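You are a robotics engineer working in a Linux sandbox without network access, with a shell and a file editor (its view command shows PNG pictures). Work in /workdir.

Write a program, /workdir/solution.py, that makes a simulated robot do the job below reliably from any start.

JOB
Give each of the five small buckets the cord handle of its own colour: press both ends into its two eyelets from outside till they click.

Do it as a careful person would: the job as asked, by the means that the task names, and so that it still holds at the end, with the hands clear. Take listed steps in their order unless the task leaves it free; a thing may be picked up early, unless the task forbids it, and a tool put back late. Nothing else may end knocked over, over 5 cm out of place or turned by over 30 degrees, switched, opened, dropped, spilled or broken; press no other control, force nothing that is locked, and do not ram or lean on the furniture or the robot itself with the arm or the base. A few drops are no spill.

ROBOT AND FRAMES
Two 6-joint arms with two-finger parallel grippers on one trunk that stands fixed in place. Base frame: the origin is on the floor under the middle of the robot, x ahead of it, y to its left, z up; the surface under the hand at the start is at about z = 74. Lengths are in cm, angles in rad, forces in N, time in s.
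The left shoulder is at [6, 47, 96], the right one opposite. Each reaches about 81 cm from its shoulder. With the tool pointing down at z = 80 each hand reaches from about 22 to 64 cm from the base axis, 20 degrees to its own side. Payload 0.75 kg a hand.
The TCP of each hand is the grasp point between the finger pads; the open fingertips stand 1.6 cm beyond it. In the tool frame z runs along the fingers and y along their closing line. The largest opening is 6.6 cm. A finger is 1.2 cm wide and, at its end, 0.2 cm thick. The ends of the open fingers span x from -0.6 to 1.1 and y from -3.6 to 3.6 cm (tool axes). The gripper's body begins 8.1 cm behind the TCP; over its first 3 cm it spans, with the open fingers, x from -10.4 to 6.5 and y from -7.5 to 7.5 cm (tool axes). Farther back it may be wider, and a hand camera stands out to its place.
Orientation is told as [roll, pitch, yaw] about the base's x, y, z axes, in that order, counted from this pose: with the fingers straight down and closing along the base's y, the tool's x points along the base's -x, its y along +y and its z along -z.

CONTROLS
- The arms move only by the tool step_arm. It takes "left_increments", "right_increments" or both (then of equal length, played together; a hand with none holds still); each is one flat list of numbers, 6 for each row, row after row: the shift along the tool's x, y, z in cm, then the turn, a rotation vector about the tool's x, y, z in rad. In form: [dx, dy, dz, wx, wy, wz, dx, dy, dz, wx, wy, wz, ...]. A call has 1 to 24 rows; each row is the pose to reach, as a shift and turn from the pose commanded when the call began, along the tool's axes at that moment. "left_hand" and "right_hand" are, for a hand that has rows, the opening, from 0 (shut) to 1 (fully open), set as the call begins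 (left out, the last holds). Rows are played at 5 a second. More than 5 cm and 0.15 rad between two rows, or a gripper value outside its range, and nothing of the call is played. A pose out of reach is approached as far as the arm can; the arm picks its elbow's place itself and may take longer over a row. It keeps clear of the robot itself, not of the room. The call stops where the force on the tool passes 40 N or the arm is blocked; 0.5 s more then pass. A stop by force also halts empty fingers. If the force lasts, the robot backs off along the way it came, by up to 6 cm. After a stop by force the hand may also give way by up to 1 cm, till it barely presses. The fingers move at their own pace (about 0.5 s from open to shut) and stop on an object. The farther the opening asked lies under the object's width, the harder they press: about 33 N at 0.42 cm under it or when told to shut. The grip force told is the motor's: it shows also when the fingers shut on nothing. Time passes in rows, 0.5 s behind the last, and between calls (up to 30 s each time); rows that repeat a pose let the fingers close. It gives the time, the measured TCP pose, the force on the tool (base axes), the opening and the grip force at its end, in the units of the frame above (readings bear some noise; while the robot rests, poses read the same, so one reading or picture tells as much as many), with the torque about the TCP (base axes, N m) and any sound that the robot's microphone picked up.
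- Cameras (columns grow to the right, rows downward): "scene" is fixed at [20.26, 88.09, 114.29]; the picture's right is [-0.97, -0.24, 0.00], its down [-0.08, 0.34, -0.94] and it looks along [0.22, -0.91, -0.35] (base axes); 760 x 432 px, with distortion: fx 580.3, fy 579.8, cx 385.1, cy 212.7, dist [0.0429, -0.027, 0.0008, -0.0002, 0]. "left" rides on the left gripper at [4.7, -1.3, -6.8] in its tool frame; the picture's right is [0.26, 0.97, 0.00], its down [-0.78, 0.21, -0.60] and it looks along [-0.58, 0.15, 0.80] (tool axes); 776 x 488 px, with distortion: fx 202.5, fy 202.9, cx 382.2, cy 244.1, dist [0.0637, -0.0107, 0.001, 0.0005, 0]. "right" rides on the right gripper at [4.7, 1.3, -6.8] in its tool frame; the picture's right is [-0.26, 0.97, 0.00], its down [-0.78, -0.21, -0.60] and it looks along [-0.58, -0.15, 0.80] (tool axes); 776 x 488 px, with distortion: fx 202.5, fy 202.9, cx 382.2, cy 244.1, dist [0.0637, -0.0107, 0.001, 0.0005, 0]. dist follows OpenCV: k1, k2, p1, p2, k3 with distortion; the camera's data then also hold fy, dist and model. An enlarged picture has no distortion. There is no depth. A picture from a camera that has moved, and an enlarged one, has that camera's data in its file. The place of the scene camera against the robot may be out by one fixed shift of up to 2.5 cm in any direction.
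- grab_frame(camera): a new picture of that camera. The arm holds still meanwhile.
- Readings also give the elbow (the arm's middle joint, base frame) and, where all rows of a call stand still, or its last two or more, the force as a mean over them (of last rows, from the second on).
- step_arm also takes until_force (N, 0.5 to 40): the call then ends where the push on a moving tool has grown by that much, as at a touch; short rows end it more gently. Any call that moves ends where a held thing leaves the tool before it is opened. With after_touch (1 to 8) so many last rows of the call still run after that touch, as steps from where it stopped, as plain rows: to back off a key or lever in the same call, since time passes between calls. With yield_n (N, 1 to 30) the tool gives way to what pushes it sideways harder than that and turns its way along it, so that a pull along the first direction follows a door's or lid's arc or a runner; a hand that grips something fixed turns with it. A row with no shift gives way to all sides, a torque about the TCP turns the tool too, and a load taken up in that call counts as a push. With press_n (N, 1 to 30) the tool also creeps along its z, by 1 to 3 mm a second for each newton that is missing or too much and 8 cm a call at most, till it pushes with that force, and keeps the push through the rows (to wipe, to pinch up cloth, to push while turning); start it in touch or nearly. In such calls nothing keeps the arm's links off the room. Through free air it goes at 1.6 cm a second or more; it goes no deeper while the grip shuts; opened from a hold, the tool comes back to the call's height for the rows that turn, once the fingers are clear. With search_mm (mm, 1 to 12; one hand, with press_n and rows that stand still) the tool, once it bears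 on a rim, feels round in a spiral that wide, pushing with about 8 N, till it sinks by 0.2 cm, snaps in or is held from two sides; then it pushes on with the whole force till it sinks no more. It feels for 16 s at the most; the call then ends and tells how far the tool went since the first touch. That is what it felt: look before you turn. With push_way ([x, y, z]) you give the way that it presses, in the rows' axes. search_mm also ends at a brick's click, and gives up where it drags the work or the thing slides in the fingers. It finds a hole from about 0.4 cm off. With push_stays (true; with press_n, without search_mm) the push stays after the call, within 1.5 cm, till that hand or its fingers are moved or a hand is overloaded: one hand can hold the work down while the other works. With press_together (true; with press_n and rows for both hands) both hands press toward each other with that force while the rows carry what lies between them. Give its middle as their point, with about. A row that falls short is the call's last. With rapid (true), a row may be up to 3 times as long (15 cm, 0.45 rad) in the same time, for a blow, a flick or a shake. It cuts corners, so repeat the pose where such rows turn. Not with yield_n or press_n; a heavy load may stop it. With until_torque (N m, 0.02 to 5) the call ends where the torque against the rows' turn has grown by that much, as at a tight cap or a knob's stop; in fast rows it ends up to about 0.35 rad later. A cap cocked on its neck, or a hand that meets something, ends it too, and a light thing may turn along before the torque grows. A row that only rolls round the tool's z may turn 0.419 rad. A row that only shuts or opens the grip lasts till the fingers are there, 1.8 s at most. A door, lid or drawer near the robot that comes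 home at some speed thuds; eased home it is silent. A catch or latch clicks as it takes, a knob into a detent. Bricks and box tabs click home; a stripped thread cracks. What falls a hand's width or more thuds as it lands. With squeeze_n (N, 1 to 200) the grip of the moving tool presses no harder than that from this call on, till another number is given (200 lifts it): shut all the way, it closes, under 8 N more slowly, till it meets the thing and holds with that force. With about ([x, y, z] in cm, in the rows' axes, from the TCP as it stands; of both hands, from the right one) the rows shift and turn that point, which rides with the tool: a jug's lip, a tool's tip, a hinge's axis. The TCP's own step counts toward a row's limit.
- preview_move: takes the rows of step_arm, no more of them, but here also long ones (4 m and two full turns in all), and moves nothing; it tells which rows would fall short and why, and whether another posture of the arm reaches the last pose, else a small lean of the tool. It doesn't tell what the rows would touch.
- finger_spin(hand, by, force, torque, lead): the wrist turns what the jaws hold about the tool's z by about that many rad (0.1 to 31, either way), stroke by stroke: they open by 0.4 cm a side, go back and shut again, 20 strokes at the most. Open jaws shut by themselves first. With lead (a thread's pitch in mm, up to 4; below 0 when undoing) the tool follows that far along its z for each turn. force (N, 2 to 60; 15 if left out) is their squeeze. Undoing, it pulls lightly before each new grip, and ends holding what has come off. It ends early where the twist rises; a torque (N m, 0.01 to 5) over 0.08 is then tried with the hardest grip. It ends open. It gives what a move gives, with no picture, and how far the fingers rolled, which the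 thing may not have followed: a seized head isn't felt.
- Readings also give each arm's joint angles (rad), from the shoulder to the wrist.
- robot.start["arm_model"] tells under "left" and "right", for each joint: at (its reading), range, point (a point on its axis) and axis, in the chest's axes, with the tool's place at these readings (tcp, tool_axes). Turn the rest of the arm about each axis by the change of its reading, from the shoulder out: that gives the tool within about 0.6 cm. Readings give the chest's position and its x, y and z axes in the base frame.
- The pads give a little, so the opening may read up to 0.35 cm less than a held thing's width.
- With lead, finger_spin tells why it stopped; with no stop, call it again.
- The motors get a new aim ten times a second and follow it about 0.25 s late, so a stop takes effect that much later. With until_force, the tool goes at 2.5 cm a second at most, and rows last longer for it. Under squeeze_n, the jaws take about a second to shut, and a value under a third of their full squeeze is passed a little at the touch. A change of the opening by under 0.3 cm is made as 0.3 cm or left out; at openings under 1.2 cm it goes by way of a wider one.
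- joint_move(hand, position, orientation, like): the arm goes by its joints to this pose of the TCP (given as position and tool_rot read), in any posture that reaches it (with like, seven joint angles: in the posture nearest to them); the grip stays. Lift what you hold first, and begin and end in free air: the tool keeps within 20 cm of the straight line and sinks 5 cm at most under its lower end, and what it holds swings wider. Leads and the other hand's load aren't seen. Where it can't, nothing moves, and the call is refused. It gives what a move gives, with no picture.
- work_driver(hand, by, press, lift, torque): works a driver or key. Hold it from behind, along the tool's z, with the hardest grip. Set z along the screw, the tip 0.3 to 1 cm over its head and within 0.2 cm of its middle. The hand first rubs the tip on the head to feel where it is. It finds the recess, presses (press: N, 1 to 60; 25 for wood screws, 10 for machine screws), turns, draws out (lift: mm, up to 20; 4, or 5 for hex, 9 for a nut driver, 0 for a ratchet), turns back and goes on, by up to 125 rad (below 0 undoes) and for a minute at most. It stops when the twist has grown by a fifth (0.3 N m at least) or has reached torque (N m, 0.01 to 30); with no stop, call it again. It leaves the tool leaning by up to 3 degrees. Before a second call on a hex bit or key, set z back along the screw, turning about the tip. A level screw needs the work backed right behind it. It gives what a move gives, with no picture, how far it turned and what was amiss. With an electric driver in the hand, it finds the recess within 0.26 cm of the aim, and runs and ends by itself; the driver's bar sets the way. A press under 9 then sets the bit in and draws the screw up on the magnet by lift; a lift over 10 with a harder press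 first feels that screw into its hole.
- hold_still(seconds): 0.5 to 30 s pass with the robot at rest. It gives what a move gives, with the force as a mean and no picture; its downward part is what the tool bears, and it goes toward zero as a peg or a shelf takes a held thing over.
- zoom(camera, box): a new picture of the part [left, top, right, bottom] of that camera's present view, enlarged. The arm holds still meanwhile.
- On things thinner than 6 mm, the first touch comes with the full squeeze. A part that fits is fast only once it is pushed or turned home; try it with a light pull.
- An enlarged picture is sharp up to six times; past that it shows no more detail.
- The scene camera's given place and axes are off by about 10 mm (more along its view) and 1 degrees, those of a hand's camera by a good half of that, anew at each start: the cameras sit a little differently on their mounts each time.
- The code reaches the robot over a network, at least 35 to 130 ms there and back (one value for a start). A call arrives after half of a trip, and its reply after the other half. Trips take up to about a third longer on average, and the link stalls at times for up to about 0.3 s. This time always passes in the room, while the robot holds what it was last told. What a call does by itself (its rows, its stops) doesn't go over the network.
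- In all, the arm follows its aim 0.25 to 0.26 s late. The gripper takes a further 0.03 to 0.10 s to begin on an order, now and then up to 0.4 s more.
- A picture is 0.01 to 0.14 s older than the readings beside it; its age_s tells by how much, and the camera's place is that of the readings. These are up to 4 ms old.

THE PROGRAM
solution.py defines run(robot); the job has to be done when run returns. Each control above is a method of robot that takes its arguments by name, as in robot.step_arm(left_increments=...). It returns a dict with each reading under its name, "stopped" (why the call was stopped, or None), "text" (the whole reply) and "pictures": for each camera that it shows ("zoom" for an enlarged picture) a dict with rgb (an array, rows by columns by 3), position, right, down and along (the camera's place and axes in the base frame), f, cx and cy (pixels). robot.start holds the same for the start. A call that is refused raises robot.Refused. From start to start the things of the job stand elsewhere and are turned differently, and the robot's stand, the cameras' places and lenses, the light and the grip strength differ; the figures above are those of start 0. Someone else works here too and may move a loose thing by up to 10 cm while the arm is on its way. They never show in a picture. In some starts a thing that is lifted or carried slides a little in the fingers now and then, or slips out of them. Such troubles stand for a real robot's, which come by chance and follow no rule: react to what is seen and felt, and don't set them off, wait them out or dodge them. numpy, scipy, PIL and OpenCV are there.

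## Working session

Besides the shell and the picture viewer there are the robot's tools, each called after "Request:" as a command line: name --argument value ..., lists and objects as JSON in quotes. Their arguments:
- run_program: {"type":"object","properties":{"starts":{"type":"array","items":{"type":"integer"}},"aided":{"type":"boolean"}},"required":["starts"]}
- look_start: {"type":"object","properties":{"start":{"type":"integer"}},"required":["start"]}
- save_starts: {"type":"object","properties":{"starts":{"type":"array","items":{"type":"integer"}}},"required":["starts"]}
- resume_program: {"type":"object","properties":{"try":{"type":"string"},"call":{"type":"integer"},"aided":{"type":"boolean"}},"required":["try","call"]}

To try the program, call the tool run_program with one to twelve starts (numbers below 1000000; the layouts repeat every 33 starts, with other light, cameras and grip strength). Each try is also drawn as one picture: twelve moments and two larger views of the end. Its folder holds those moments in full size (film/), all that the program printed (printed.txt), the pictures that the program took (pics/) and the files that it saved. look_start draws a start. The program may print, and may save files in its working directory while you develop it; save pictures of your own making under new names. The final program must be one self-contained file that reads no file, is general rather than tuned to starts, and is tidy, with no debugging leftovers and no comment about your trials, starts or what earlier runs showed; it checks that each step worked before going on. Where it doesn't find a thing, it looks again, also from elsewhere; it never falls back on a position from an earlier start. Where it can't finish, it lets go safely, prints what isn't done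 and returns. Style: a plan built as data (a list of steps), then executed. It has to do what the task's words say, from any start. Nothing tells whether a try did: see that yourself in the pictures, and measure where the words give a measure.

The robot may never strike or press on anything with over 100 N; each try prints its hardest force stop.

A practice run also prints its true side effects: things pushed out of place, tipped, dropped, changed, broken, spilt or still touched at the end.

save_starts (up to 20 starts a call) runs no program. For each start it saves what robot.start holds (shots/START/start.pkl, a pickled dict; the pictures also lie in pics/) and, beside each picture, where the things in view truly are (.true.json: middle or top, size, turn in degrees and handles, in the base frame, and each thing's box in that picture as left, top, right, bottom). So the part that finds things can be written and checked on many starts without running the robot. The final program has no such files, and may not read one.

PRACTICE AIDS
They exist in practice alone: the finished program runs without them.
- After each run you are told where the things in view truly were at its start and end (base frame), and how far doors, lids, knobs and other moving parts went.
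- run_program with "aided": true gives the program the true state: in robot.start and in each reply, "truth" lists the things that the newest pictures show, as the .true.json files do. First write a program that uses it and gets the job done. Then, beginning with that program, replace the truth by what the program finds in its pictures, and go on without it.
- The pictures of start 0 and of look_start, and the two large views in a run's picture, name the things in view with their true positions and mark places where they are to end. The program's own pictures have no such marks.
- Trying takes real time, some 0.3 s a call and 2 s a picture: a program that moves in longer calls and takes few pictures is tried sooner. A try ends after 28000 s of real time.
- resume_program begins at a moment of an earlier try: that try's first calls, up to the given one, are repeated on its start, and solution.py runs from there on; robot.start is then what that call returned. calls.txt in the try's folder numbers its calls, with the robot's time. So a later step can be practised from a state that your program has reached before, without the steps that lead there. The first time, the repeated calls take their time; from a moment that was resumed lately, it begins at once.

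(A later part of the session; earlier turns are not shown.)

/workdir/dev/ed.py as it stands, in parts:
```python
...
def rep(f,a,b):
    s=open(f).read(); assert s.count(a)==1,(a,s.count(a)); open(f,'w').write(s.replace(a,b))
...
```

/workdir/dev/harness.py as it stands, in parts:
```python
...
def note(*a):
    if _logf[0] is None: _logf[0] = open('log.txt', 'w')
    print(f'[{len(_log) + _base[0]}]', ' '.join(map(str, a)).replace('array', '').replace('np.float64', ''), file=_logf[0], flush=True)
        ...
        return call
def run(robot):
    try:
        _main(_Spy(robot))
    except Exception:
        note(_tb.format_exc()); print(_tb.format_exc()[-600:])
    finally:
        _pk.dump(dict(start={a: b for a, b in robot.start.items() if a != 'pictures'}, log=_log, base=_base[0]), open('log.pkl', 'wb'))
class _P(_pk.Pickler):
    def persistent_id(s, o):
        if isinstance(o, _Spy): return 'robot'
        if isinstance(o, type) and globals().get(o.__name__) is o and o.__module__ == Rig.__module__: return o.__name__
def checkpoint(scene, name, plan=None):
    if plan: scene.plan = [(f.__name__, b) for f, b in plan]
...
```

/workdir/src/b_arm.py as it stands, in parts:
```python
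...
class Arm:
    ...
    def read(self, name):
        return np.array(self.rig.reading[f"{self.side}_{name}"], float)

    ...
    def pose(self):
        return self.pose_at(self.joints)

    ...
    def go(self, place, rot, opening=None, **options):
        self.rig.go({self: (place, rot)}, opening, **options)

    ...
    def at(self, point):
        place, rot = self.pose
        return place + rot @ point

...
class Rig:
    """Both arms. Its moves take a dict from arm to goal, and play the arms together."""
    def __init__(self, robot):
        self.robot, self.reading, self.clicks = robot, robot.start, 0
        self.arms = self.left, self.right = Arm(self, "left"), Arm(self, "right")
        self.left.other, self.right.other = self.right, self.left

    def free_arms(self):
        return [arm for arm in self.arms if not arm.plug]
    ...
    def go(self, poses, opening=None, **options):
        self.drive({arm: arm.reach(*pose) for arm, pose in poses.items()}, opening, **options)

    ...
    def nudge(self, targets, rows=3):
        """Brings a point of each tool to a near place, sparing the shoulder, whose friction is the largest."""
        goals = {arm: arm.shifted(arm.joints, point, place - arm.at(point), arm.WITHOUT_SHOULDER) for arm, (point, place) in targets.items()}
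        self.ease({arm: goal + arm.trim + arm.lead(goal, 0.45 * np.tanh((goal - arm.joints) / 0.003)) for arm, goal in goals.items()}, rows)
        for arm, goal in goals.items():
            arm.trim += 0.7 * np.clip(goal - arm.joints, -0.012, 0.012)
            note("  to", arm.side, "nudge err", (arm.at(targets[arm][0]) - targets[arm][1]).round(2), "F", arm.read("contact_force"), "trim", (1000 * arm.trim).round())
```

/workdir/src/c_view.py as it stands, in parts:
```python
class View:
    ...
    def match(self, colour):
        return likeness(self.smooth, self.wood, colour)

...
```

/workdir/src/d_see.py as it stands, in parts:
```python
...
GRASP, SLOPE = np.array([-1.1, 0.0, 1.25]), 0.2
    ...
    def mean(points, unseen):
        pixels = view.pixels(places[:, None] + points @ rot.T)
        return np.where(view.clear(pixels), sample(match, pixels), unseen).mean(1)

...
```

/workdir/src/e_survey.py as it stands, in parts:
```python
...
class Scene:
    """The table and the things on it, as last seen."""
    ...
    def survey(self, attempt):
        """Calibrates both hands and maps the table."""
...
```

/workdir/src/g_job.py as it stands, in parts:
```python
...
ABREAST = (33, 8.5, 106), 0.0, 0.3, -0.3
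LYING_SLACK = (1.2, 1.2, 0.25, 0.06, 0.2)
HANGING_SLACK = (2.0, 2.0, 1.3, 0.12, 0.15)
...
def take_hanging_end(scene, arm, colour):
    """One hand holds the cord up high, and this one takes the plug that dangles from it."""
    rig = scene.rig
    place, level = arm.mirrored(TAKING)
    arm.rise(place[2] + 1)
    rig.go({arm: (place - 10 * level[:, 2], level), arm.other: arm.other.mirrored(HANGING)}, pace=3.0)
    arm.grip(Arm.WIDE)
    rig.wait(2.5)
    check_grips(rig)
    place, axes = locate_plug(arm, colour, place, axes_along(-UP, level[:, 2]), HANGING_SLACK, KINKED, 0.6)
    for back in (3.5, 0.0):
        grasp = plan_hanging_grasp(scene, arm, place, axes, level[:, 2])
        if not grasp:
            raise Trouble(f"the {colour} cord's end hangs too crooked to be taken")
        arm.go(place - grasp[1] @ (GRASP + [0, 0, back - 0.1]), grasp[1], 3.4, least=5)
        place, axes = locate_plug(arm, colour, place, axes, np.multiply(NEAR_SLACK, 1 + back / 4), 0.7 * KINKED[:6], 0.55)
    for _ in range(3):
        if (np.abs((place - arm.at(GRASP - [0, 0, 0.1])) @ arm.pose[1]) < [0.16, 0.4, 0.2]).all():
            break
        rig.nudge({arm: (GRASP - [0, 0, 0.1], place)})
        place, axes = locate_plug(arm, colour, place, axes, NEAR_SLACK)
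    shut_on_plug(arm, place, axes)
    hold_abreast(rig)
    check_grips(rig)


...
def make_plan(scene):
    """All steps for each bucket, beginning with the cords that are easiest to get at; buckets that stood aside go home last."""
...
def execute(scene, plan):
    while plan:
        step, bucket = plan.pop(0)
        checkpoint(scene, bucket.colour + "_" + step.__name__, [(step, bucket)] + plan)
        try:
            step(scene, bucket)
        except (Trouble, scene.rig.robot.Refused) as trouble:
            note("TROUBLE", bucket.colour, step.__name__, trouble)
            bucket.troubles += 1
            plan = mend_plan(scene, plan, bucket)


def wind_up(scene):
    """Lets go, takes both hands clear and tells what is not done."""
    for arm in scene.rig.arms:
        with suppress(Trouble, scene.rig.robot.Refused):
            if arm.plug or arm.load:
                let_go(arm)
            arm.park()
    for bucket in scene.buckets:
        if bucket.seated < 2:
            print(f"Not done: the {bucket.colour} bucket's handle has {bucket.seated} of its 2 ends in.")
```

```bash
cd /workdir && cat src/c_view.py src/d_see.py
```

```text
class View:
    """A picture and the camera that took it."""

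    def __init__(self, picture, place, axes, wood=None):
        self.rgb = np.asarray(picture["rgb"], np.float32)
        self.place, self.axes, self.wood = place, axes, wood
        self.focal = np.array([picture["f"], picture.get("fy", picture["f"])], float)
        self.middle = np.array([picture["cx"], picture["cy"]], float) - 0.5
        self.dist = np.array(picture.get("dist", np.zeros(5)), float)
        self.size = np.array(self.rgb.shape[1::-1])
        self.hidden = np.zeros(self.rgb.shape[:2], np.float32)

    @cached_property
    def smooth(self):
        return blur(self.rgb, 0.7)

    @cached_property
    def white(self):
        return np.sqrt(np.minimum.reduce(cv2.split(self.smooth)))

    def match(self, colour):
        return likeness(self.smooth, self.wood, colour)

    def pixels(self, points):
        local = (np.asarray(points, float) - self.place) @ self.axes
        flat = local[..., :2] / np.maximum(local[..., 2:], 1e-3)
        if self.dist.any():
            k1, k2, p1, p2, _ = self.dist
            x, y = flat[..., 0], flat[..., 1]
            r2 = np.minimum(x * x + y * y, 5.0)
            gain = 1 + k1 * r2 + k2 * r2 * r2 + 2 * (p1 * np.clip(y, -3, 3) + p2 * np.clip(x, -3, 3))
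            flat = np.stack([x * gain + p2 * r2, y * gain + p1 * r2], -1)
        return flat * self.focal + self.middle

    def hide(self, corners):
        """Marks the pixels behind a convex body."""
        parts = np.linspace(0, 1, 9)[:, None, None, None]
        points = (corners * parts + corners[:, None] * (1 - parts)).reshape(-1, 3)
        points = points[unit(points - self.place) @ self.axes[:, 2] > 0.15]
        if len(points):
            cv2.fillConvexPoly(self.hidden, cv2.convexHull(self.pixels(points).round().astype(np.int32)), 1)

    def shows(self, pixels, border=2):
        return ((pixels > border) & (pixels < self.size - 1 - border)).all(-1)

    def clear(self, pixels):
        return self.shows(pixels) & (sample(self.hidden, pixels) < 0.01)


def sample(image, pixels):
    """Interpolated values of an image at an array of pixel places."""
    flat = np.clip(pixels, -1e4, 1e4).reshape(-1, 2).astype(np.float32)
    padded = np.resize(flat, (-(-len(flat) // 1024), 1024, 2))
    values = cv2.remap(image, padded, None, cv2.INTER_LINEAR, borderMode=cv2.BORDER_REPLICATE)
    return values.reshape((-1,) + image.shape[2:])[:len(flat)].reshape(pixels.shape[:-1] + image.shape[2:])


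def blur(image, sigma):
    return cv2.GaussianBlur(image.astype(np.float32), (0, 0), sigma)


def across(tangents):
    return unit(np.stack([tangents[..., 1], -tangents[..., 0]], -1))


def nearest_edges(image, pixels, normals, reach, rise=0.0):
    """Where the image falls off most steeply along each outward normal, and how steeply; a rise counts with the given weight."""
    steps = np.arange(-reach - 1.0, reach + 1.01, 0.5)
    values = sample(image, pixels[:, None] + normals[:, None] * steps[:, None])
    fall = values[:, :-4] - values[:, 4:]
    fall, steps = np.maximum(fall, -rise * fall), steps[2:-2]
    best = (fall * (1 - 0.4 * (steps / reach) ** 2)).argmax(1)
    strength = fall[np.arange(len(best)), best]
    peak = np.maximum(fall - 0.6 * strength[:, None], 1e-9) * (np.abs(steps - steps[best, None]) < 2.1)
    return pixels + normals * ((peak @ steps) / peak.sum(1))[:, None], strength


TABLE_Z = 74.0
RIM_HEIGHT, RIM_RADIUS, RIM_ROLL = 10.55, 6.06, 0.17
RIM_Z, FOOT_RADIUS = TABLE_Z + RIM_HEIGHT, 4.5
EYE_OUT, EYE_DROP, EYE_RADIUS, HOLE_RADIUS = 5.98, 1.32, 0.735, 0.28
PLUG_RADIUS, PIN_LENGTH = 0.63, 0.7
PLUG_BODY = [(0.0, 0.577), (-0.06, 0.627), (-1.4, 0.627), (-2.0, 0.34)]
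PLUG_BARB = [(0.7, 0.098), (0.43, 0.225)]
PLUG_CORD = [(-2.0, 0.2), (-2.9, 0.2)]
GRASP, SLOPE = np.array([-1.1, 0.0, 1.25]), 0.2
TINTS = {"green": (-0.7, 0.35), "yellow": (0.0, 0.8), "orange": (0.5, 0.4), "purple": (0.17, -0.95), "black": (-0.15, -0.33)}
GREY = np.array(TINTS["black"])
WALL_TINTS = [(-0.36, 0.38), (0.03, 0.5), (0.55, 0.22), (0.19, -0.68), (0.0, -0.15)]
FINGER_EDGE = np.array([[1.03, 1.32, -1.0], [0.505, 0.16, 1.6], [0.505, -0.005, 1.6], [-0.5, -0.005, 1.6], [-1.41, 0.247, -1.0]])
FINGER_HULLS = (np.array([[0.54, -0.02, 1.64], [-0.54, -0.02, 1.64], [0.54, 0.25, 1.64], [1.7, 2.6, -3.0], [1.9, 4.0, -3.2],
                          [2.1, 5.2, -4.4], [1.76, 0.66, -4.6], [-3.3, 0.75, -6.3], [-3.3, 5.2, -6.3]]),
                np.array([[2.28, 0.64, -4.55], [2.72, 0.89, -6.5], [2.28, 5.2, -4.5], [2.72, 7.5, -6.5],
                          [-3.3, 0.75, -6.3], [-3.3, 1.1, -10.0], [-3.3, 7.5, -10.0]]))


def finger_outline(view, width):
    """Pixels and outward normals along the edges of both open fingers; the view is in tool axes."""
    points, tangents = [], []
    for side in (-1, 1):
        corners = (FINGER_EDGE + [0, width / 2, 0]) * [1, side, 1]
        for a, b, count in zip(corners, corners[1:], (12, 1, 5, 12)):
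            points.append(a + np.outer((np.arange(count) + 0.5) / count, b - a))
            tangents.append(np.tile(side * unit(a - b), (count, 1)))
    points, tangents = np.vstack(points), np.vstack(tangents)
    pixels = view.pixels(points)
    return points, pixels, across(view.pixels(points + 0.01 * tangents) - pixels)


def fit_mount(pictures, place, axes, width):
    """The camera's true seat on the hand, from the fingers in some pictures of one field of view."""
    view = View(pictures[0], place, axes)
    images = [blur(picture["rgb"], 0.6) for picture in pictures]
    dark = -np.sqrt(np.mean([2 * image.max(2) - image.min(2) for image in images], 0) + 10)
    scale = view.focal[0] / 200
    points, _, normals = finger_outline(view, width)
    shifts = np.mgrid[-1.8:1.8:0.12, -1.8:1.8:0.12, -1.8:1.8:0.12].reshape(3, -1).T
    pixels, soft = view.pixels(points - shifts[:, None]), blur(dark, scale)
    score = np.minimum(sample(soft, pixels - 2 * scale * normals) - sample(soft, pixels + 2 * scale * normals), 3)
    guess = np.r_[shifts[score.mean(1).argmax()], 0, 0, 0]

    def outline(x):
        view.place, view.axes = place + x[:3], turn(x[3:]) @ axes
        return finger_outline(view, width)[1:]

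    for reach in (5 * scale, 3 * scale, 2):
        pixels, normals = outline(guess)
        edges = nearest_edges(dark, pixels, normals, reach)[0] + 0.4 * normals
        fit = least_squares(lambda x: np.r_[3 * ((outline(x)[0] - edges) * normals).sum(1), x[:3], 200 * x[3:]], guess, loss="soft_l1")
        guess = fit.x
    return place + guess[:3], turn(guess[3:]) @ axes


def tint(rgb):
    """Colour without brightness: log ratios of red to green and of green to blue."""
    logs = np.log(np.asarray(rgb, np.float32) + 12)
    return logs[..., :2] - logs[..., 1:]


def plan_grid(low, high, step, level):
    x, y = np.meshgrid(np.arange(low[0], high[0], step), np.arange(low[1], high[1], step), indexing="ij")
    return np.stack([x, y, np.full_like(x, level)], -1)


def circle(centre, radius, count=48):
    angles = np.arange(count) * 2 * np.pi / count
    outward = np.stack([np.cos(angles), np.sin(angles), 0 * angles], -1)
    return centre + radius * outward, outward


def find_rims(view, low=(20, -65), high=(75, 65)):
    """Middles of the white bucket mouths in a view from above, best first."""
    step = 0.2
    grid = plan_grid(np.array(low) - 7, np.array(high) + 7, step, TABLE_Z + RIM_HEIGHT)
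    pixels = view.pixels(grid)
    seen = view.clear(pixels) & (unit(view.place - grid)[..., 2] > 0.3)
    white = blur(sample(view.white, pixels), 1.0)
    grey = np.linalg.norm(tint(sample(view.rgb, pixels)) - view.wood - GREY, axis=-1) < 0.19
    slope = np.stack(np.gradient(white), -1) * ndimage.binary_erosion(seen, iterations=2)[..., None]
    slope *= ndimage.binary_dilation(grey, iterations=3)[..., None]
    steep = np.linalg.norm(slope, axis=-1)
    radii = RIM_RADIUS * np.array([0.88, 0.94, 1.0, 1.06, 1.12])
    votes = np.zeros((len(radii),) + white.shape, np.float32)
    for outward in circle(0, 1, 36)[1][:, :2]:
        fall = -slope @ outward
        edge = cv2.dilate((np.clip(fall / 0.25, 0, 1) * (fall > 0.9 * steep)).astype(np.float32), np.ones((3, 3)))
        for layer, radius in zip(votes, radii):
            layer += np.roll(edge, tuple(np.round(-outward * radius / step).astype(int)), (0, 1)) / 36
    inside = cv2.blur((grey & seen).astype(np.float32), (35, 35))
    best = blur(votes.max(0), 0.7) * (inside > 0.55)
    found = []
    while best.max() > 0.5:
        cell = np.unravel_index(best.argmax(), best.shape)
        found.append((grid[cell], radii[votes[:, cell[0], cell[1]].argmax()]))
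        best[np.linalg.norm(grid - grid[cell], axis=-1) < 9] = 0
    return found


def rim_outline(view, centre, rot, count=48):
    """Pixels and outward normals along the outside of a bucket's rolled rim."""
    ring, outward = circle(0, RIM_RADIUS - RIM_ROLL, count)
    points, tangents = centre + ring @ rot.T, np.cross(UP, outward) @ rot.T
    sideways = unit(np.cross(tangents, view.place - points))
    pixels = view.pixels(points + RIM_ROLL * sideways)
    return pixels, across(pixels - view.pixels(points + RIM_ROLL * sideways + 0.01 * tangents))


def fit_rim(view, centre, radius=RIM_RADIUS):
    """Middle and upward axis of a bucket's rim, and the share of its outline that was found."""
    start = view.place + (centre - view.place) * RIM_RADIUS / radius
    guess = np.zeros(5)
    scale = view.focal[0] / np.linalg.norm(start - view.place)

    def outline(x):
        return rim_outline(view, start + x[:3], turn([x[3], x[4], 0]))

    for reach in (0.7 * scale, 0.4 * scale, 0.25 * scale):
        pixels, normals = outline(guess)
        edges, strength = nearest_edges(view.white, pixels, normals, max(2, round(reach)), rise=0.4)
        edges -= 0.3 * normals
        good = view.clear(edges + 2 * normals) & view.clear(edges - 2 * normals) & (strength > 0.6)
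        fit = least_squares(lambda x: np.r_[2 * ((outline(x)[0] - edges) * normals).sum(1)[good], x[:3] * 0.5, x[3:] * 10],
                            guess, loss="cauchy" if reach < 0.5 * scale else "soft_l1")
        guess = fit.x
    return start + guess[:3], turn([guess[3], guess[4], 0])[:, 2], np.sum(np.abs(fit.fun[:-5]) < 2) / len(edges)


def locate_rim(view, place, within):
    """Middle and upward axis of the rim of a bucket that stands within some distance of a place, or None."""
    starts = [(guess, RIM_RADIUS) for guess in [place, *circle(place, 0.9, 6)[0]]] + find_rims(view, place[:2] - 2, place[:2] + 2)
    centre, axis, share = max((fit_rim(view, *start) for start in starts), key=lambda fit: fit[2] - 0.1 * abs(fit[0][2] - RIM_Z))
    shown = view.clear(view.pixels(circle(centre, RIM_RADIUS)[0])).mean()
    note("rim", centre - place, axis, round(share, 2), shown)
    return (centre, axis) if share > 0.5 * shown and np.linalg.norm(centre - place) < within else None


def likeness(rgb, wood, colour):
    """How much each pixel looks like a cord of this colour, from 0 to 1."""
    (u, v), (a, b) = np.moveaxis(tint(rgb) - np.float32(wood), -1, 0), TINTS[colour]
    along = (a * u + b * v) / (a * a + b * b)
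    cosine = along * np.sqrt((a * a + b * b) / (u * u + v * v + 1e-9))
    score = np.clip((along - 0.25) / 0.4, 0, 1) * np.clip((cosine - 0.82) / 0.1, 0, 1)
    if colour == "black":
        score *= np.clip((125 - rgb[..., 1]) / 30, 0, 1) * np.clip((1.9 - along) / 0.4, 0, 1) * np.clip(-u / 0.05, 0, 1)
    elif colour == "purple":
        score *= np.clip((along - 0.42) / 0.15, 0, 1)
    return score


def wall_colours(view, centre):
    """The share of a bucket's wall that is seen in each of the colours; the grey inside of another bucket does not count."""
    outward = np.tile(circle(0, 1)[1], (5, 1))
    drop = np.repeat(np.arange(2.0, 7.0), 48)[:, None]
    points = centre + outward * (RIM_RADIUS - 0.2 - 0.13 * drop) - drop * UP
    pixels = view.pixels(points)
    seen = view.clear(pixels) & ((unit(view.place - points) * (outward - 0.13 * UP)).sum(1) > 0.15)
    nearest = cdist(tint(sample(view.smooth, pixels)) - view.wood, WALL_TINTS + [GREY]).argmin(1)
    return np.bincount(nearest[seen], minlength=6)[:5] / len(points)


def lathe(profile, count=32):
    """Points on a round solid about the x axis; the profile lists (x, radius)."""
    angles = np.arange(count) * 2 * np.pi / count
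    return np.vstack([np.stack([np.full(count, x), r * np.cos(angles), r * np.sin(angles)], 1) for x, r in profile])


def silhouette(view, place, rot, solid, count):
    """Evenly spread points of a convex solid that lie on its outline, and their outward normals in the picture."""
    pixels = view.pixels(place + solid @ rot.T)
    hull = cv2.convexHull(pixels.astype(np.float32), returnPoints=False)[:, 0]
    hull = np.r_[hull, hull[0]]
    length = np.r_[0, np.cumsum(np.linalg.norm(np.diff(pixels[hull], axis=0), axis=1) + 1e-6)]
    marks = (np.arange(count) + 0.5) / count * length[-1]
    k = np.searchsorted(length, marks) - 1
    part = ((marks - length[k]) / (length[k + 1] - length[k]))[:, None]
    return solid[hull[k]] * (1 - part) + solid[hull[k + 1]] * part, across(pixels[hull[k + 1]] - pixels[hull[k]])


def axes_along(direction, up=UP):
    x = unit(direction)
    y = unit(np.cross(up, x))
    return np.stack([x, y, np.cross(x, y)], 1)


def held_axes(slope):
    """The axes of a plug between the fingers, in tool axes; its pin points away from the camera."""
    return axes_along([-np.cos(slope), 0, np.sin(slope)], -UP)


def fit_solid(view, place, rot, edges_of, reaches, slack):
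    """Moves a round solid till its outline lies on the picture's edges.

    edges_of(place, rot, reach) gives model points, normals, edge pixels and which of them count. slack is the
    expected error along the solid's x, y, z and about its y and z. Returns place, axes and the number of edges that fit.
    """
    guess, fitting = np.zeros(5), 0

    def pose(x):
        return place + rot @ x[:3], rot @ turn([0, x[3], x[4]])

    for reach in reaches:
        points, normals, edges, good = edges_of(*pose(guess), reach)

        def misfit(x):
            p, r = pose(x)
            errors = ((view.pixels(p + points @ r.T) - edges) * normals).sum(1)[good] / max(0.8, reach / 5)
            return np.r_[np.sign(errors) * np.sqrt(np.log1p(errors ** 2)), x / slack]

        fit = least_squares(misfit, guess, x_scale=slack, max_nfev=25)
        guess, fitting = fit.x, int(np.sum(np.abs(fit.fun[:-5]) < 1.3))
    return *pose(guess), fitting


def plug_score(view, match, places, rot):
    """How well a plug fits at each of these places of its front face; match is the likeness picture."""
    middle = places.mean(0)
    rim, normals = silhouette(view, middle, rot, lathe(PLUG_BODY), 20)
    centre = np.array([-0.9, 0, 0])
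    body = np.vstack([centre + (rim - centre) * 0.75, centre + (rim[::2] - centre) * 0.35])
    beside = np.linalg.norm(rim[:, 1:], axis=1) > 0.45
    around = (rim + unit(rim - centre) * 0.3)[beside]
    cord = np.array([[-2.3, 0, 0], [-2.6, 0, 0], [-2.9, 0, -0.1]])
    ahead = np.array([[1.4, 0, 0], [1.7, 0, 0], [2.0, 0, -0.1]])

    def mean(points, unseen):
        pixels = view.pixels(places[:, None] + points @ rot.T)
        return np.where(view.clear(pixels), sample(match, pixels), unseen).mean(1)

    return mean(body, 0.4) - mean(around, 0.3) + 0.15 * (mean(cord, 0.5) - mean(ahead, 0.3) - 1)


def find_plugs(view, match, low, high, level=TABLE_Z + PLUG_RADIUS):
    """Cord ends of one colour as (score, front face, axes), best first."""
    step = 0.1
    grid = plan_grid(low, high, step, level)
    pixels = view.pixels(grid)
    seen = view.clear(pixels) & (unit(view.place - grid)[..., 2] > 0.4)
    mask = ndimage.binary_closing((sample(match, pixels) > 0.45) & seen, iterations=2)
    depth = cv2.distanceTransform(mask.astype(np.uint8), cv2.DIST_L2, 5) * step
    depth *= ndimage.maximum_filter(depth, 21) < 1.3
    depth = blur(depth, 2)
    offsets = np.mgrid[-0.6:0.61:0.15, -0.3:0.31:0.15, 0:1].reshape(3, -1).T + [0.8, 0, 0]
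    found = []
    while depth.max() > 0.33 and len(found) < 12:
        spot = grid[np.unravel_index(depth.argmax(), depth.shape)]
        depth[np.abs(grid - spot).max(-1) < 1.3] = 0
        options = []
        for yaw in np.arange(24) * np.pi / 12:
            rot = turn([0, 0, yaw])
            scores = plug_score(view, match, spot + offsets @ rot.T, rot)
            options.append((float(scores.max()), spot + rot @ offsets[scores.argmax()], rot))
        found.append(max(options, key=lambda option: option[0]))
    return sorted((f for f in found if f[0] > 0.45), key=lambda f: -f[0])


def eyelet_score(view, places, rots):
    """How much the picture looks like a white washer with a dark hole at each pose (x points out of the bucket)."""
    def ring(radius, count):
        pixels = view.pixels(places[:, None] + np.einsum("...ij,kj->...ki", rots, lathe([(0, radius)], count)))
        return sample(view.white, pixels), view.clear(pixels)

    hole, hole_seen = ring(0.12, 16)
    (inner, _), (outer, seen) = ring(0.42, 16), ring(0.57, 16)
    wall, wall_seen = ring(0.88, 16)
    face = np.minimum(inner, outer)
    over_hole = np.clip((face - hole) / (0.35 * face + 0.5), -1, 1) * (seen & hole_seen)
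    over_wall = np.clip((face - wall) / (0.3 * face + 0.5), -1, 1) * (seen & wall_seen)
    return (0.55 * over_hole.mean(1) + 0.45 * over_wall.mean(1)) / (0.5 + 0.5 * (seen & wall_seen).mean(1))


def find_eyelet(view, centre, axis):
    """The best place for an eyelet on the side of a bucket that faces the camera: score, place, axes."""
    outward = circle(0, 1, 360)[1]
    outward = unit(outward - np.outer(outward @ axis, axis))
    places = centre + EYE_OUT * outward - EYE_DROP * axis
    shown = (unit(view.place - places) * outward).sum(1) > 0.2
    if not shown.any():
        return 0.0, None, None
    rots = np.stack([outward, np.cross(axis, outward), np.tile(axis, (360, 1))], 2)[shown]
    lifts = np.arange(-0.6, 0.61, 0.1)
    places, rots = (places[shown] + lifts[:, None, None] * axis).reshape(-1, 3), np.tile(rots, (len(lifts), 1, 1))
    scores = eyelet_score(view, places, rots)
    return float(scores.max()), places[scores.argmax()], rots[scores.argmax()]


def fit_eyelet(view, place, rot, search=2.0, slack=(0.6, 0.6, 0.6, 0.1, 0.2)):
    """The exact pose of an eyelet that lies within `search` cm of a place, and the number of edges that fit."""
    sight = axes_along(place - view.place, view.axes[:, 1])
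    span = np.arange(-search, search + 0.01, 0.08)
    places = place + np.stack(np.meshgrid([-slack[0], 0.0, slack[0]], span, span), -1).reshape(-1, 3) @ sight.T
    place = places[eyelet_score(view, places, rot).argmax()]
    white = view.white ** 2
    scale = view.focal[0] / np.linalg.norm(place - view.place)

    def edges_of(p, r, reach):
        rim, rim_normals = silhouette(view, p, r, lathe([(0, EYE_RADIUS)], 64), 48)
        hole, hole_normals = silhouette(view, p, r, lathe([(0.07, HOLE_RADIUS)]), 20)
        sharp = unit(rim @ r.T) @ unit(view.place - p) < 0.1
        points, normals = np.vstack([rim[sharp], hole]), np.vstack([rim_normals[sharp], -hole_normals])
        edges, strength = nearest_edges(white, view.pixels(p + points @ r.T), normals, reach)
        return points, normals, edges, (strength > 8) & view.clear(edges + 2 * normals) & view.clear(edges - 2 * normals)

    return fit_solid(view, place, rot, edges_of, (max(3, round(0.12 * scale)), max(3, round(0.06 * scale)), 3, 3), np.array(slack))


def find_washer(view, place, rot, reach):
    """Looks for an eyelet by what shows of it round a plug that touches at a place.

    Gives its distance from that place, the number of edge points that speak for it, and the number that can be seen there.
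    """
    sideways, upward = np.meshgrid(np.arange(-reach, reach + 0.01, 0.04), np.arange(-0.6 * reach, 0.6 * reach + 0.01, 0.04))
    offsets = np.stack([0 * upward, sideways, upward], -1).reshape(-1, 3)
    scores, shown = 0, 0
    for count, *rings in ((48, (0, 0.66), (-0.2, 0.85)), (24, (0.07, 0.36), (0.07, 0.2))):
        on, off = (view.pixels(place + (offsets[:, None] + lathe([ring], count)) @ rot.T) for ring in rings)
        face, clear = sample(view.white, on), view.clear(on) & view.clear(off)
        scores += (np.clip((face - sample(view.white, off)) / (0.25 * face + 0.5), -1, 1) * clear).sum(1)
        shown += clear[np.linalg.norm(offsets, axis=1).argmin()].sum()
    note("washer", np.average(offsets[:, 1:], 0, np.maximum(scores - scores.max() + 1.5, 0)), scores.max(), shown)
    return np.linalg.norm(np.average(offsets, 0, np.maximum(scores - scores.max() + 1.5, 0))), scores.max(), shown


def edge_field(view, sigma):
    """Direction and sureness of the colour edges, as the cosine and sine of twice their angle."""
    down, right = np.gradient(blur(np.sqrt(view.rgb + 8), sigma), axis=(0, 1))
    xx, yy, xy = (right * right).sum(2), (down * down).sum(2), (right * down).sum(2)
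    return (np.dstack([yy - xx, -2 * xy]) / (xx + yy + 3 * np.median(xx + yy) + 0.03 / sigma ** 2)[..., None]).astype(np.float32)


def plug_outline(view, place, rot, held):
    """Short strokes along the edges that a plug shows, as their two ends in its own axes."""
    solids = (PLUG_BODY, 44), (PLUG_BARB, 14), (PLUG_BODY[-1:], 18) if held else (PLUG_CORD, 14)
    parts = [silhouette(view, place, rot, lathe(profile), count) for profile, count in solids]
    points, normals = (np.vstack(each) for each in zip(*parts))
    pixels = view.pixels(place + points @ rot.T)
    shown = (((pixels[:, None] - pixels[:44]) * normals[:44]).sum(2).max(1) > 2) | (np.arange(len(points)) < 44)
    if held:
        shown = (shown | (points[:, 0] < -1.9)) & ((np.abs(points[:, 1]) < 0.5) | ((place + points @ rot.T)[:, 0] > 0.5))
        shown &= sample(view.hidden, pixels) < 0.5
    else:
        shown &= points[:, 0] > PLUG_CORD[1][0] + 0.01
    strokes = 0.02 * across(normals) @ view.axes[:, :2].T @ rot
    return np.stack([points, points + strokes])[:, shown]


def fit_plug(view, place, rot, slack, colour=None):
    """Pose and score of a plug, by an evolving crowd of guesses.

    slack is the expected error along the plug's x, y, z and about its y and z. Without a colour it is the plug
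    between the fingers, and the view is in tool axes.
    """
    random, slack = np.random.default_rng(0), np.array(slack)
    scale = view.focal[0] / np.linalg.norm(place - view.place)
    match = colour and blur(view.match(colour) * (1 - view.hidden), 0.05 * scale)
    core = lathe([(-0.3, 0.35), (-0.8, 0.35), (-1.4, 0.35)], 4)

    def score(guesses, field, strokes):
        axes = (rot @ Rotation.from_rotvec(guesses[:, 2:] * [0, 1, 1]).as_matrix()).transpose(0, 2, 1)
        starts, ends, inside = (view.pixels(place + guesses[:, None, :3] @ rot.T + points @ axes) for points in (*strokes, core))
        (x, y), edges = np.moveaxis(unit(ends - starts), -1, 0), sample(field, starts)
        fit = (edges[..., 0] * (x * x - y * y) + edges[..., 1] * 2 * x * y).mean(1)
        if colour:
            fit += 0.8 * np.minimum(sample(match, inside).mean(1) - 0.5, 0)
        return fit - 0.012 * ((guesses / slack) ** 2).sum(1)

    crowd = np.vstack([np.zeros(5), random.normal(size=(int(4000 + 6000 * slack[0] * slack[1]), 5)) * slack * 1.3])
    for sigma, count in ((4.0, 300), (2.2, 200), (1.3, 60)):
        field = edge_field(view, sigma) * (1 - view.hidden[..., None])
        strokes = plug_outline(view, place + rot @ crowd[0, :3], rot @ turn([0, *crowd[0, 3:]]), held=not colour)
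        scores = score(crowd, field, strokes)
        crowd, scores = crowd[np.argsort(-scores)[:count]], -np.sort(-scores)[:count]
        for _ in range(20):
            steps = (random.permutation(crowd) - random.permutation(crowd)) * random.random((count, 1)) ** 2
            trials = crowd + steps + random.normal(size=crowd.shape) * 0.002 * sigma
            results = score(trials, field, strokes)
            crowd, scores = np.where((results > scores)[:, None], trials, crowd), np.maximum(results, scores)
        crowd = crowd[np.argsort(-scores)]
    return place + rot @ crowd[0, :3], rot @ turn([0, *crowd[0, 3:]]), float(scores.max())
```

```bash
cd /workdir && ls runs | tail -14 && grep -n "TROUBLE" runs/042_*/log.txt | cut -c1-200 && cat dev/lg.sh
```

```text
041_start163
041_start164
042_start144
042_start157
042_start158
042_start159
042_start160
042_start162
042_start165
042_start166
042_start167
042_start168
042_start169
042_start182
runs/042_start158/log.txt:590:[515] TROUBLE orange bring_bucket the orange cord's end is not where it was
runs/042_start165/log.txt:62:[70] TROUBLE green bring_bucket the green bucket does not stand as it should
runs/042_start168/log.txt:67:[77] TROUBLE green take_both_ends a move was cut short: stopped in row 5 (left hand): the arm was blocked; the commanded pose is now the measured one
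runs/042_start168/log.txt:87:[97] TROUBLE green take_both_ends a move was cut short: stopped in row 5 (left hand): the arm was blocked; the commanded pose is now the measured one
runs/042_start168/log.txt:112:[126] TROUBLE green take_both_ends a move was cut short: stopped in row 5 (left hand): the arm was blocked; the commanded pose is now the measured one
runs/042_start168/log.txt:138:[156] TROUBLE green take_both_ends a move was cut short: stopped in row 4 (left hand): the arm was blocked; the commanded pose is now the measured one
runs/042_start168/log.txt:457:[447] TROUBLE black take_both_ends a move was cut short: stopped in row 5 (left hand): the arm was blocked; the commanded pose is now the measured one
runs/042_start168/log.txt:635:[570] TROUBLE black press_ends_in the plug has shifted in the right hand
runs/042_start169/log.txt:498:[415] TROUBLE black pick_cord the black cord's end points the other way
#!/bin/bash
# lg.sh RUN from to [all]
awk -v a=$2 -v b=$3 '{n=substr($1,2)+0; if ($1 ~ /^\[/ && n>=a && n<=b) print}' /workdir/runs/$1/log.txt | ( [ -z "$4" ] && grep -v "  to " || cat ) | sed -E 's/ +/ /g; s/\[ /[/g; s/ \]/]/g; s/([0-9]\.[0-9][0-9])[0-9]+/\1/g; s/[()]//g' | cut -c1-190
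```

```bash
cd /workdir && grep -B7 "blocked" runs/042_start168/log.txt | cut -c1-220 | head -60
```

```text
[69]   to left [35.8 -4.2 99. ] err [ 0.41  0.31 -0.43] F [1.3 0.5 1.4] w 6.57
[69]   to right [ 35. -17. 128.] err [-0.11 -0.1   0.09] F [-1.8 -3.1 -5.4] w 1.13
[72] plug 0.74 1 [ 34.954 -14.865  97.21 ] [ 0.029 -0.002 -1.   ] in hand [ 1.114  0.389 11.005] [-0.977 -0.037  0.209]
[73]   to left [ 35.3 -10.5  99.2] err [ 0.07 -0.02 -0.16] F [-3.1  3.9  0.3] w 3.36
[74] plug 0.78 1 [ 35.03  -14.175  97.32 ] [ 0.029 -0.013 -1.   ] in hand [-0.944  0.064  3.905] [-0.976 -0.004  0.216]
[75]   to left [ 35.1 -13.3  98.6] err [ 0.14  0.07 -0.26] F [-3.1  5.1  1.1] w 3.36
[76] plug 0.8 1 [ 35.055 -13.88   97.463] [ 0.038 -0.047 -0.998] in hand [-0.739  0.125  0.871] [-0.971 -0.016  0.239]
[77] TROUBLE green take_both_ends a move was cut short: stopped in row 5 (left hand): the arm was blocked; the commanded pose is now the measured one
--
[89]   to left [35.8 -4.2 99. ] err [ 0.17 -0.01 -0.1 ] F [-3.9  4.2  1.4] w 6.57
[89]   to right [ 35. -17. 128.] err [ 0.05 -0.05 -0.12] F [-1.4 -2.8 -3.5] w 1.13
[92] plug 0.78 1 [ 35.162 -14.914  96.919] [ 0.044  0.044 -0.998] in hand [ 0.103  0.04  10.804] [-0.988 -0.04   0.15 ]
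[93]   to left [ 35.4 -10.7  99.1] err [ 0.17  0.06 -0.53] F [-4.3  4.4  0.4] w 3.36
[94] plug 0.76 1 [ 35.193 -14.14   97.157] [ 0.027 -0.029 -0.999] in hand [-0.505  0.164  3.786] [-0.961  0.009  0.276]
[95]   to left [ 35.2 -13.2  98.4] err [ 0.13 -0.06 -0.42] F [-3.7  4.8 -0.2] w 3.36
[96] plug 0.79 1 [ 35.207 -14.022  97.179] [ 0.035 -0.047 -0.998] in hand [-0.681  0.122  0.912] [-0.975 -0.01   0.221]
[97] TROUBLE green take_both_ends a move was cut short: stopped in row 5 (left hand): the arm was blocked; the commanded pose is now the measured one
--
[118]   to left [35.8 -4.2 99. ] err [ 0.23  0.38 -0.56] F [-0.2  1.8  0.3] w 6.57
[118]   to right [ 35. -17. 128.] err [0.01 0.15 0.07] F [-1.1 -4.3 -5.1] w 1.13
[121] plug 0.78 1 [ 35.076 -14.692  97.132] [ 0.04   0.015 -0.999] in hand [ 1.026  0.092 10.858] [-0.981 -0.044  0.19 ]
[122]   to left [ 35.4 -10.4  99.2] err [ 0.28  0.14 -0.31] F [-2.8  3.3  0.1] w 3.36
[123] plug 0.76 1 [ 35.084 -14.06   97.191] [ 0.033 -0.003 -0.999] in hand [-0.818  0.291  4.116] [-0.976  0.002  0.219]
[124]   to left [ 35.1 -13.2  98.5] err [ 0.34  0.03 -0.25] F [-3.2  4.2  0.8] w 3.36
[125] plug 0.75 1 [ 35.161 -13.828  97.391] [ 0.056 -0.037 -0.998] in hand [-0.685  0.262  0.887] [-0.972 -0.027  0.234]
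[126] TROUBLE green take_both_ends a move was cut short: stopped in row 5 (left hand): the arm was blocked; the commanded pose is now the measured one
--
[149] plug 0.75 1 [ 35.213 -14.699  97.017] [ 0.032  0.026 -0.999] in hand [ 0.633 -0.178 10.832] [-0.983 -0.032  0.181]
[150]   to left [ 35.5 -10.4  99.1] err [ 0.12 -0.   -0.23] F [-3.2  3.6  0.6] w 3.36
[151] plug 0.8 1 [ 35.214 -14.262  97.05 ] [ 0.031 -0.018 -0.999] in hand [-0.909  0.171  4.18 ] [-0.969 -0.008  0.248]
[152]   to left [ 35.3 -13.3  98.3] err [ 0.21  0.   -0.32] F [-2.8  4.5  0.7] w 3.36
[153] plug 0.76 1 [ 35.234 -14.159  97.119] [ 0.044 -0.045 -0.998] in hand [-0.713  0.186  1.004] [-0.972 -0.014  0.235]
[154]   to left nudge err [ 0.29  0.04 -0.08] F [-1.8  1.5  0.5] trim [ 1. -1.  2.  4.  6. -4.]
[155] plug 0.77 1 [ 35.232 -13.994  97.196] [ 0.    -0.044 -0.999] in hand [-0.951  0.295  1.02 ] [-0.973  0.025  0.231]
[156] TROUBLE green take_both_ends a move was cut short: stopped in row 4 (left hand): the arm was blocked; the commanded pose is now the measured one
--
[439]   to left [35.8 -4.2 99. ] err [ 0.57  0.22 -0.2 ] F [0.5 0.4 1.5] w 6.59
[439]   to right [ 35. -17. 128.] err [-0.37 -0.01 -0.18] F [-2.7 -3.7 -4.6] w 1.11
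[442] plug 0.83 1 [ 34.312 -14.595  97.144] [ 0.023  0.013 -1.   ] in hand [ 0.783  1.258 10.745] [-0.981 -0.03   0.193]
[443]   to left [ 34.6 -10.3  99.2] err [ 0.25  0.03 -0.21] F [-3.4  4.2  0.7] w 3.39
[444] plug 0.82 1 [ 34.467 -13.987  97.22 ] [ 0.016 -0.027 -1.   ] in hand [-0.93   0.162  4.035] [-0.971  0.004  0.24 ]
[445]   to left [ 34.5 -13.   98.5] err [ 0.26 -0.05 -0.23] F [-3.   4.3  1. ] w 3.39
[446] plug 0.79 1 [ 34.542 -13.763  97.304] [ 0.014 -0.036 -0.999] in hand [-0.829  0.206  0.845] [-0.977  0.003  0.214]
[447] TROUBLE black take_both_ends a move was cut short: stopped in row 5 (left hand): the arm was blocked; the commanded pose is now the measured one
```

```bash
cd /workdir && cat > dev/t49.py <<'E'
import glob,re,numpy as np
np.set_printoptions(suppress=True,precision=2,linewidth=200)
num=r'-?\d+\.?\d*(?:e-?\d+)?'
allv=[]
for d in sorted(glob.glob('runs/04[12]_*')):
    L=open(d+'/log.txt').read().split('\n'); rows={'left':[], 'right':[]}
    cnt=0
    for i,l in enumerate(L):
        m=re.match(r'\[\d+\]   to (left|right) \[.*w 3\.[345]',l)
        if m and 'nudge' not in l and 'plug' in L[i+1] and 'in hand' in L[i+1]:
            v=list(map(float,re.findall(num,L[i+1].split('in hand')[1])))[:3]
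            if v[2]<2.2:
                n=0;k=i+2
                while 'nudge' in L[k]: n+=1;k+=2
                rows[m.group(1)].append(v+[n])
    for s in rows:
        if rows[s]:
            a=np.array(rows[s]); print(d[5:],s,len(a),a.mean(0),a.std(0)); allv+=rows[s]
a=np.array(allv); print(a.mean(0),a.std(0),np.percentile(a[:,0],[5,25,50,75,95]))
E
python3 dev/t49.py
```

```text
041_start144 left 4 [-0.9  -0.05  0.89  0.75] [0.15 0.05 0.11 0.43]
041_start144 right 5 [-0.82 -0.09  0.91  1.  ] [0.07 0.13 0.11 0.63]
041_start147 left 4 [-0.85 -0.01  1.02  0.75] [0.1  0.03 0.08 0.43]
041_start147 right 4 [-0.92  0.03  0.93  1.25] [0.09 0.01 0.06 0.83]
041_start151 left 4 [-0.7   0.1   0.89  1.  ] [0.08 0.02 0.19 0.  ]
041_start151 right 3 [-0.95  0.03  1.09  1.  ] [0.03 0.06 0.06 1.41]
041_start152 left 3 [-0.86  0.06  1.07  1.67] [0.06 0.03 0.04 0.47]
041_start152 right 4 [-0.97 -0.01  1.06  0.75] [0.05 0.06 0.08 0.43]
041_start153 left 4 [-0.78 -0.05  0.87  1.25] [0.11 0.07 0.09 0.43]
041_start153 right 3 [-0.83 -0.06  0.9   1.33] [0.06 0.05 0.09 0.47]
041_start154 left 4 [-0.9  -0.08  0.9   1.  ] [0.06 0.02 0.09 0.71]
041_start154 right 3 [-0.93  0.    0.99  0.67] [0.06 0.04 0.04 0.47]
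041_start155 left 3 [-0.99 -0.05  0.87  0.67] [0.06 0.04 0.14 0.47]
041_start155 right 4 [-0.87 -0.04  0.98  1.25] [0.07 0.   0.09 0.43]
041_start156 left 4 [-0.91  0.03  0.9   1.5 ] [0.07 0.02 0.05 0.87]
041_start156 right 4 [-0.83  0.01  0.98  1.  ] [0.12 0.05 0.12 0.71]
041_start161 left 4 [-0.97 -0.01  0.93  0.75] [0.12 0.11 0.06 0.43]
041_start161 right 3 [-0.85 -0.04  0.99  1.  ] [0.02 0.03 0.13 0.  ]
041_start162 left 2 [-0.84  0.01  0.96  1.  ] [0.   0.02 0.04 0.  ]
041_start162 right 3 [-0.81  0.03  0.89  1.  ] [0.06 0.06 0.07 0.  ]
041_start163 left 3 [-0.78  0.09  0.96  1.  ] [0.01 0.03 0.04 0.  ]
041_start163 right 5 [-1.06  0.04  0.96  0.4 ] [0.1  0.06 0.14 0.49]
041_start164 left 3 [-0.88 -0.01  0.87  1.  ] [0.04 0.03 0.06 0.  ]
041_start164 right 4 [-0.83 -0.04  1.01  1.5 ] [0.07 0.06 0.02 0.5 ]
042_start144 left 3 [-0.92  0.    0.97  1.33] [0.12 0.05 0.19 1.25]
042_start144 right 3 [-0.9   0.    1.03  1.  ] [0.04 0.1  0.06 0.  ]
042_start157 left 3 [-0.76 -0.01  0.87  0.67] [0.13 0.07 0.09 0.47]
042_start157 right 3 [-0.93 -0.05  1.03  0.33] [0.08 0.03 0.03 0.47]
042_start158 left 4 [-0.68  0.06  1.02  1.75] [0.04 0.09 0.04 0.83]
042_start158 right 4 [-0.86 -0.23  0.99  1.5 ] [0.27 0.42 0.09 1.5 ]
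042_start159 left 2 [-0.92  0.07  1.    0.5 ] [0.02 0.02 0.01 0.5 ]
042_start159 right 4 [-0.87  0.03  1.    1.25] [0.05 0.06 0.1  0.43]
042_start160 left 2 [-0.79 -0.07  0.9   1.  ] [0.   0.06 0.01 0.  ]
042_start160 right 3 [-0.98  0.05  0.92  2.  ] [0.02 0.08 0.06 1.41]
042_start162 left 3 [-0.92  0.04  0.99  1.33] [0.06 0.03 0.15 0.47]
042_start162 right 3 [-0.9  -0.    0.92  1.  ] [0.01 0.05 0.04 0.  ]
042_start165 left 3 [-0.69  0.05  0.89  1.33] [0.1  0.04 0.12 0.47]
042_start165 right 4 [-1.11 -0.03  0.91  1.  ] [0.09 0.06 0.09 0.71]
042_start166 left 4 [-0.8  -0.02  0.93  1.5 ] [0.06 0.07 0.12 0.87]
042_start166 right 4 [-0.85  0.05  1.03  1.5 ] [0.06 0.03 0.08 0.5 ]
042_start167 left 3 [-0.83  0.07  0.98  1.33] [0.02 0.08 0.07 0.47]
042_start167 right 4 [-0.93 -0.03  1.    0.75] [0.14 0.03 0.09 0.43]
042_start168 left 10 [-0.73  0.21  0.91  1.  ] [0.06 0.06 0.08 1.  ]
042_start168 right 5 [-0.89 -0.04  1.    1.  ] [0.18 0.05 0.12 0.63]
042_start169 left 3 [-0.78  0.07  0.87  1.  ] [0.02 0.04 0.03 0.  ]
042_start169 right 4 [-1.    0.06  1.03  0.5 ] [0.13 0.06 0.07 0.87]
042_start182 left 3 [-0.86 -0.03  0.9   1.33] [0.09 0.15 0.04 0.47]
042_start182 right 3 [-0.84  0.01  0.99  1.67] [0.06 0.02 0.07 0.47]
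[-0.87  0.01  0.96  1.08] [0.13 0.12 0.11 0.75] [-1.08 -0.95 -0.86 -0.79 -0.67]
```

```bash
cd /workdir && cp -r src dev/src_042 && cat dev/ed.py && cd dev && python3 - <<'E'
from ed import *
rep(G,'''        arm.go(place - grasp[1] @ (GRASP + [0, 0, back - 0.1]), grasp[1], 3.4, least=5)
''','''        arm.go(place - grasp[1] @ (HANGING_GRASP + DROOP + [0, 0, back]), grasp[1], 3.4, least=5)
''')
rep(G,'''        if (np.abs((place - arm.at(GRASP - [0, 0, 0.1])) @ arm.pose[1]) < [0.16, 0.4, 0.2]).all():
            break
        rig.nudge({arm: (GRASP - [0, 0, 0.1], place)})
''','''        if (np.abs((place - arm.at(HANGING_GRASP)) @ arm.pose[1]) < [0.16, 0.4, 0.2]).all():
            break
        rig.nudge({arm: (HANGING_GRASP, place)})
''')
rep(G,'''LYING_SLACK = ''','''HANGING_GRASP = GRASP - [0, 0, 0.1]
DROOP = np.array([-0.25, 0.0, 0.18])  # a hand that comes in level ends this much too low and too deep
LYING_SLACK = ''')
rep(B,'''        self.left.other, self.right.other = self.right, self.left
''','''        self.left.other, self.right.other = self.right, self.left
        self.mishaps = Trouble, robot.Refused, ValueError  # a fit that has nothing to work on raises the last
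''')
rep(G,'''        except (Trouble, scene.rig.robot.Refused) as trouble:
            note("TROUBLE", bucket.colour, step.__name__, trouble)
''','''        except scene.rig.mishaps as trouble:
            note("TROUBLE", bucket.colour, step.__name__, repr(trouble))
            print(f"{step.__name__} ({bucket.colour}): {trouble}")
''')
rep(G,'''        with suppress(Trouble, scene.rig.robot.Refused):''','''        with suppress(*scene.rig.mishaps):''')
open(G,'a').write('''

def run(robot):
    cv2.setNumThreads(1)
    scene = Scene(Rig(robot))
    for attempt in range(3):
        with suppress(*scene.rig.mishaps):
            scene.survey(attempt)
            execute(scene, make_plan(scene))
            break
    wind_up(scene)
''')
E
grep -n "note(\|checkpoint\|DEV" ../src/*.py | cut -c1-120
```

```text
def sub(f,a,b,new):
    s=open(f).read(); i=s.index(a); j=s.index(b,i) if b else len(s); open(f,'w').write(s[:i]+new+s[j:])
def rep(f,a,b):
    s=open(f).read(); assert s.count(a)==1,(a,s.count(a)); open(f,'w').write(s.replace(a,b))
A,B,C,D,E,F,G=['/workdir/src/'+n+'.py' for n in 'a_head b_arm c_view d_see e_survey f_plan g_job'.split()]
../src/b_arm.py:245:        if reply.get("heard"): note("HEARD", reply["heard"])
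../src/b_arm.py:262:            if "out of reach" in self.reading["text"]: note("REACH", [l for l in self.reading["text"
../src/b_arm.py:278:            note("  to", arm.side, arm.pose_at(goal)[0].round(1), "err", (arm.pose[0] - arm.pose_at(
../src/b_arm.py:298:            note("  to", arm.side, "nudge err", (arm.at(targets[arm][0]) - targets[arm][1]).round(2)
../src/d_see.py:137:    note("rim", centre - place, axis, round(share, 2), shown)
../src/d_see.py:323:    note("washer", np.average(offsets[:, 1:], 0, np.maximum(scores - scores.max() + 1.5, 0)), scores
../src/e_survey.py:46:    note("peep", arm.side, arm.mount[0], shares.max(), offsets[(np.minimum(shares, 0.8) - 0.15 * n
../src/f_plan.py:150:    if bucket.allowance: note("ready?", bucket.place, bucket.angle, press_cost(scene, bucket, bucke
../src/g_job.py:46:    note("plug", round(score, 2), len(fits), place, axes[:, 0], "in hand", (place - arm.pose[0]) @ ar
../src/g_job.py:63:    note("held", arm.side, arm.plug.place, arm.plug.rot[:, 0], round(score, 2), "fault", round(arm.pl
../src/g_job.py:69:    note("shut", arm.width, arm.read("gripper_force"))
../src/g_job.py:95:    note("pick plan", plan and (round(plan[0], 1), plan[1].side, plan[2][0], plan[3:]))
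../src/g_job.py:152:        note("sight", bucket.colour, *rim, "eye", round(score, 2), axes is not None and round(bearin
../src/g_job.py:173:    note("shut", arm.width)
../src/g_job.py:212:    note("spot", spot)
../src/g_job.py:218:    note("carry plan", plan and (plan[0], plan[2:]))
../src/g_job.py:302:        note("eyelet", arm.side, place, axes[:, 0], edges, round(eyelet_score(view, place[None], axe
../src/g_job.py:402:    was = [pin_offset(arm, eyes[arm]) for arm in arms]  # DEV
../src/g_job.py:413:    note("ENTER", len(arms) - 1, [round(min(float(miss), 1.4), 2) for miss in misses], was, [pin_off
../src/g_job.py:428:        note("squeeze", force, [(pin_offset(arm, eyes[arm]).round(2), (arm.read("contact_force") @ e
../src/g_job.py:438:    note("BACK", distance, round(was, 2), round(spread(rig, eyes) - was, 2))
../src/g_job.py:452:        note("FAST", fast.side)
../src/g_job.py:467:        note("RESULT", bucket.colour, rig.clicks)
../src/g_job.py:471:        note("HOME", round(tight, 2), round(spread(rig, eyes) - tight, 2), rig.clicks, [(arm.read("c
../src/g_job.py:524:    note("back plan", spot and spot[1] - home, plan and (plan[0], plan[1].side, plan[2:]))
../src/g_job.py:544:    note("room", plan and plan[0], pick_costs(scene), {other.colour: spot for other, spot in spots.i
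../src/g_job.py:625:        checkpoint(scene, bucket.colour + "_" + step.__name__, [(step, bucket)] + plan)
../src/g_job.py:629:            note("TROUBLE", bucket.colour, step.__name__, repr(trouble))
```

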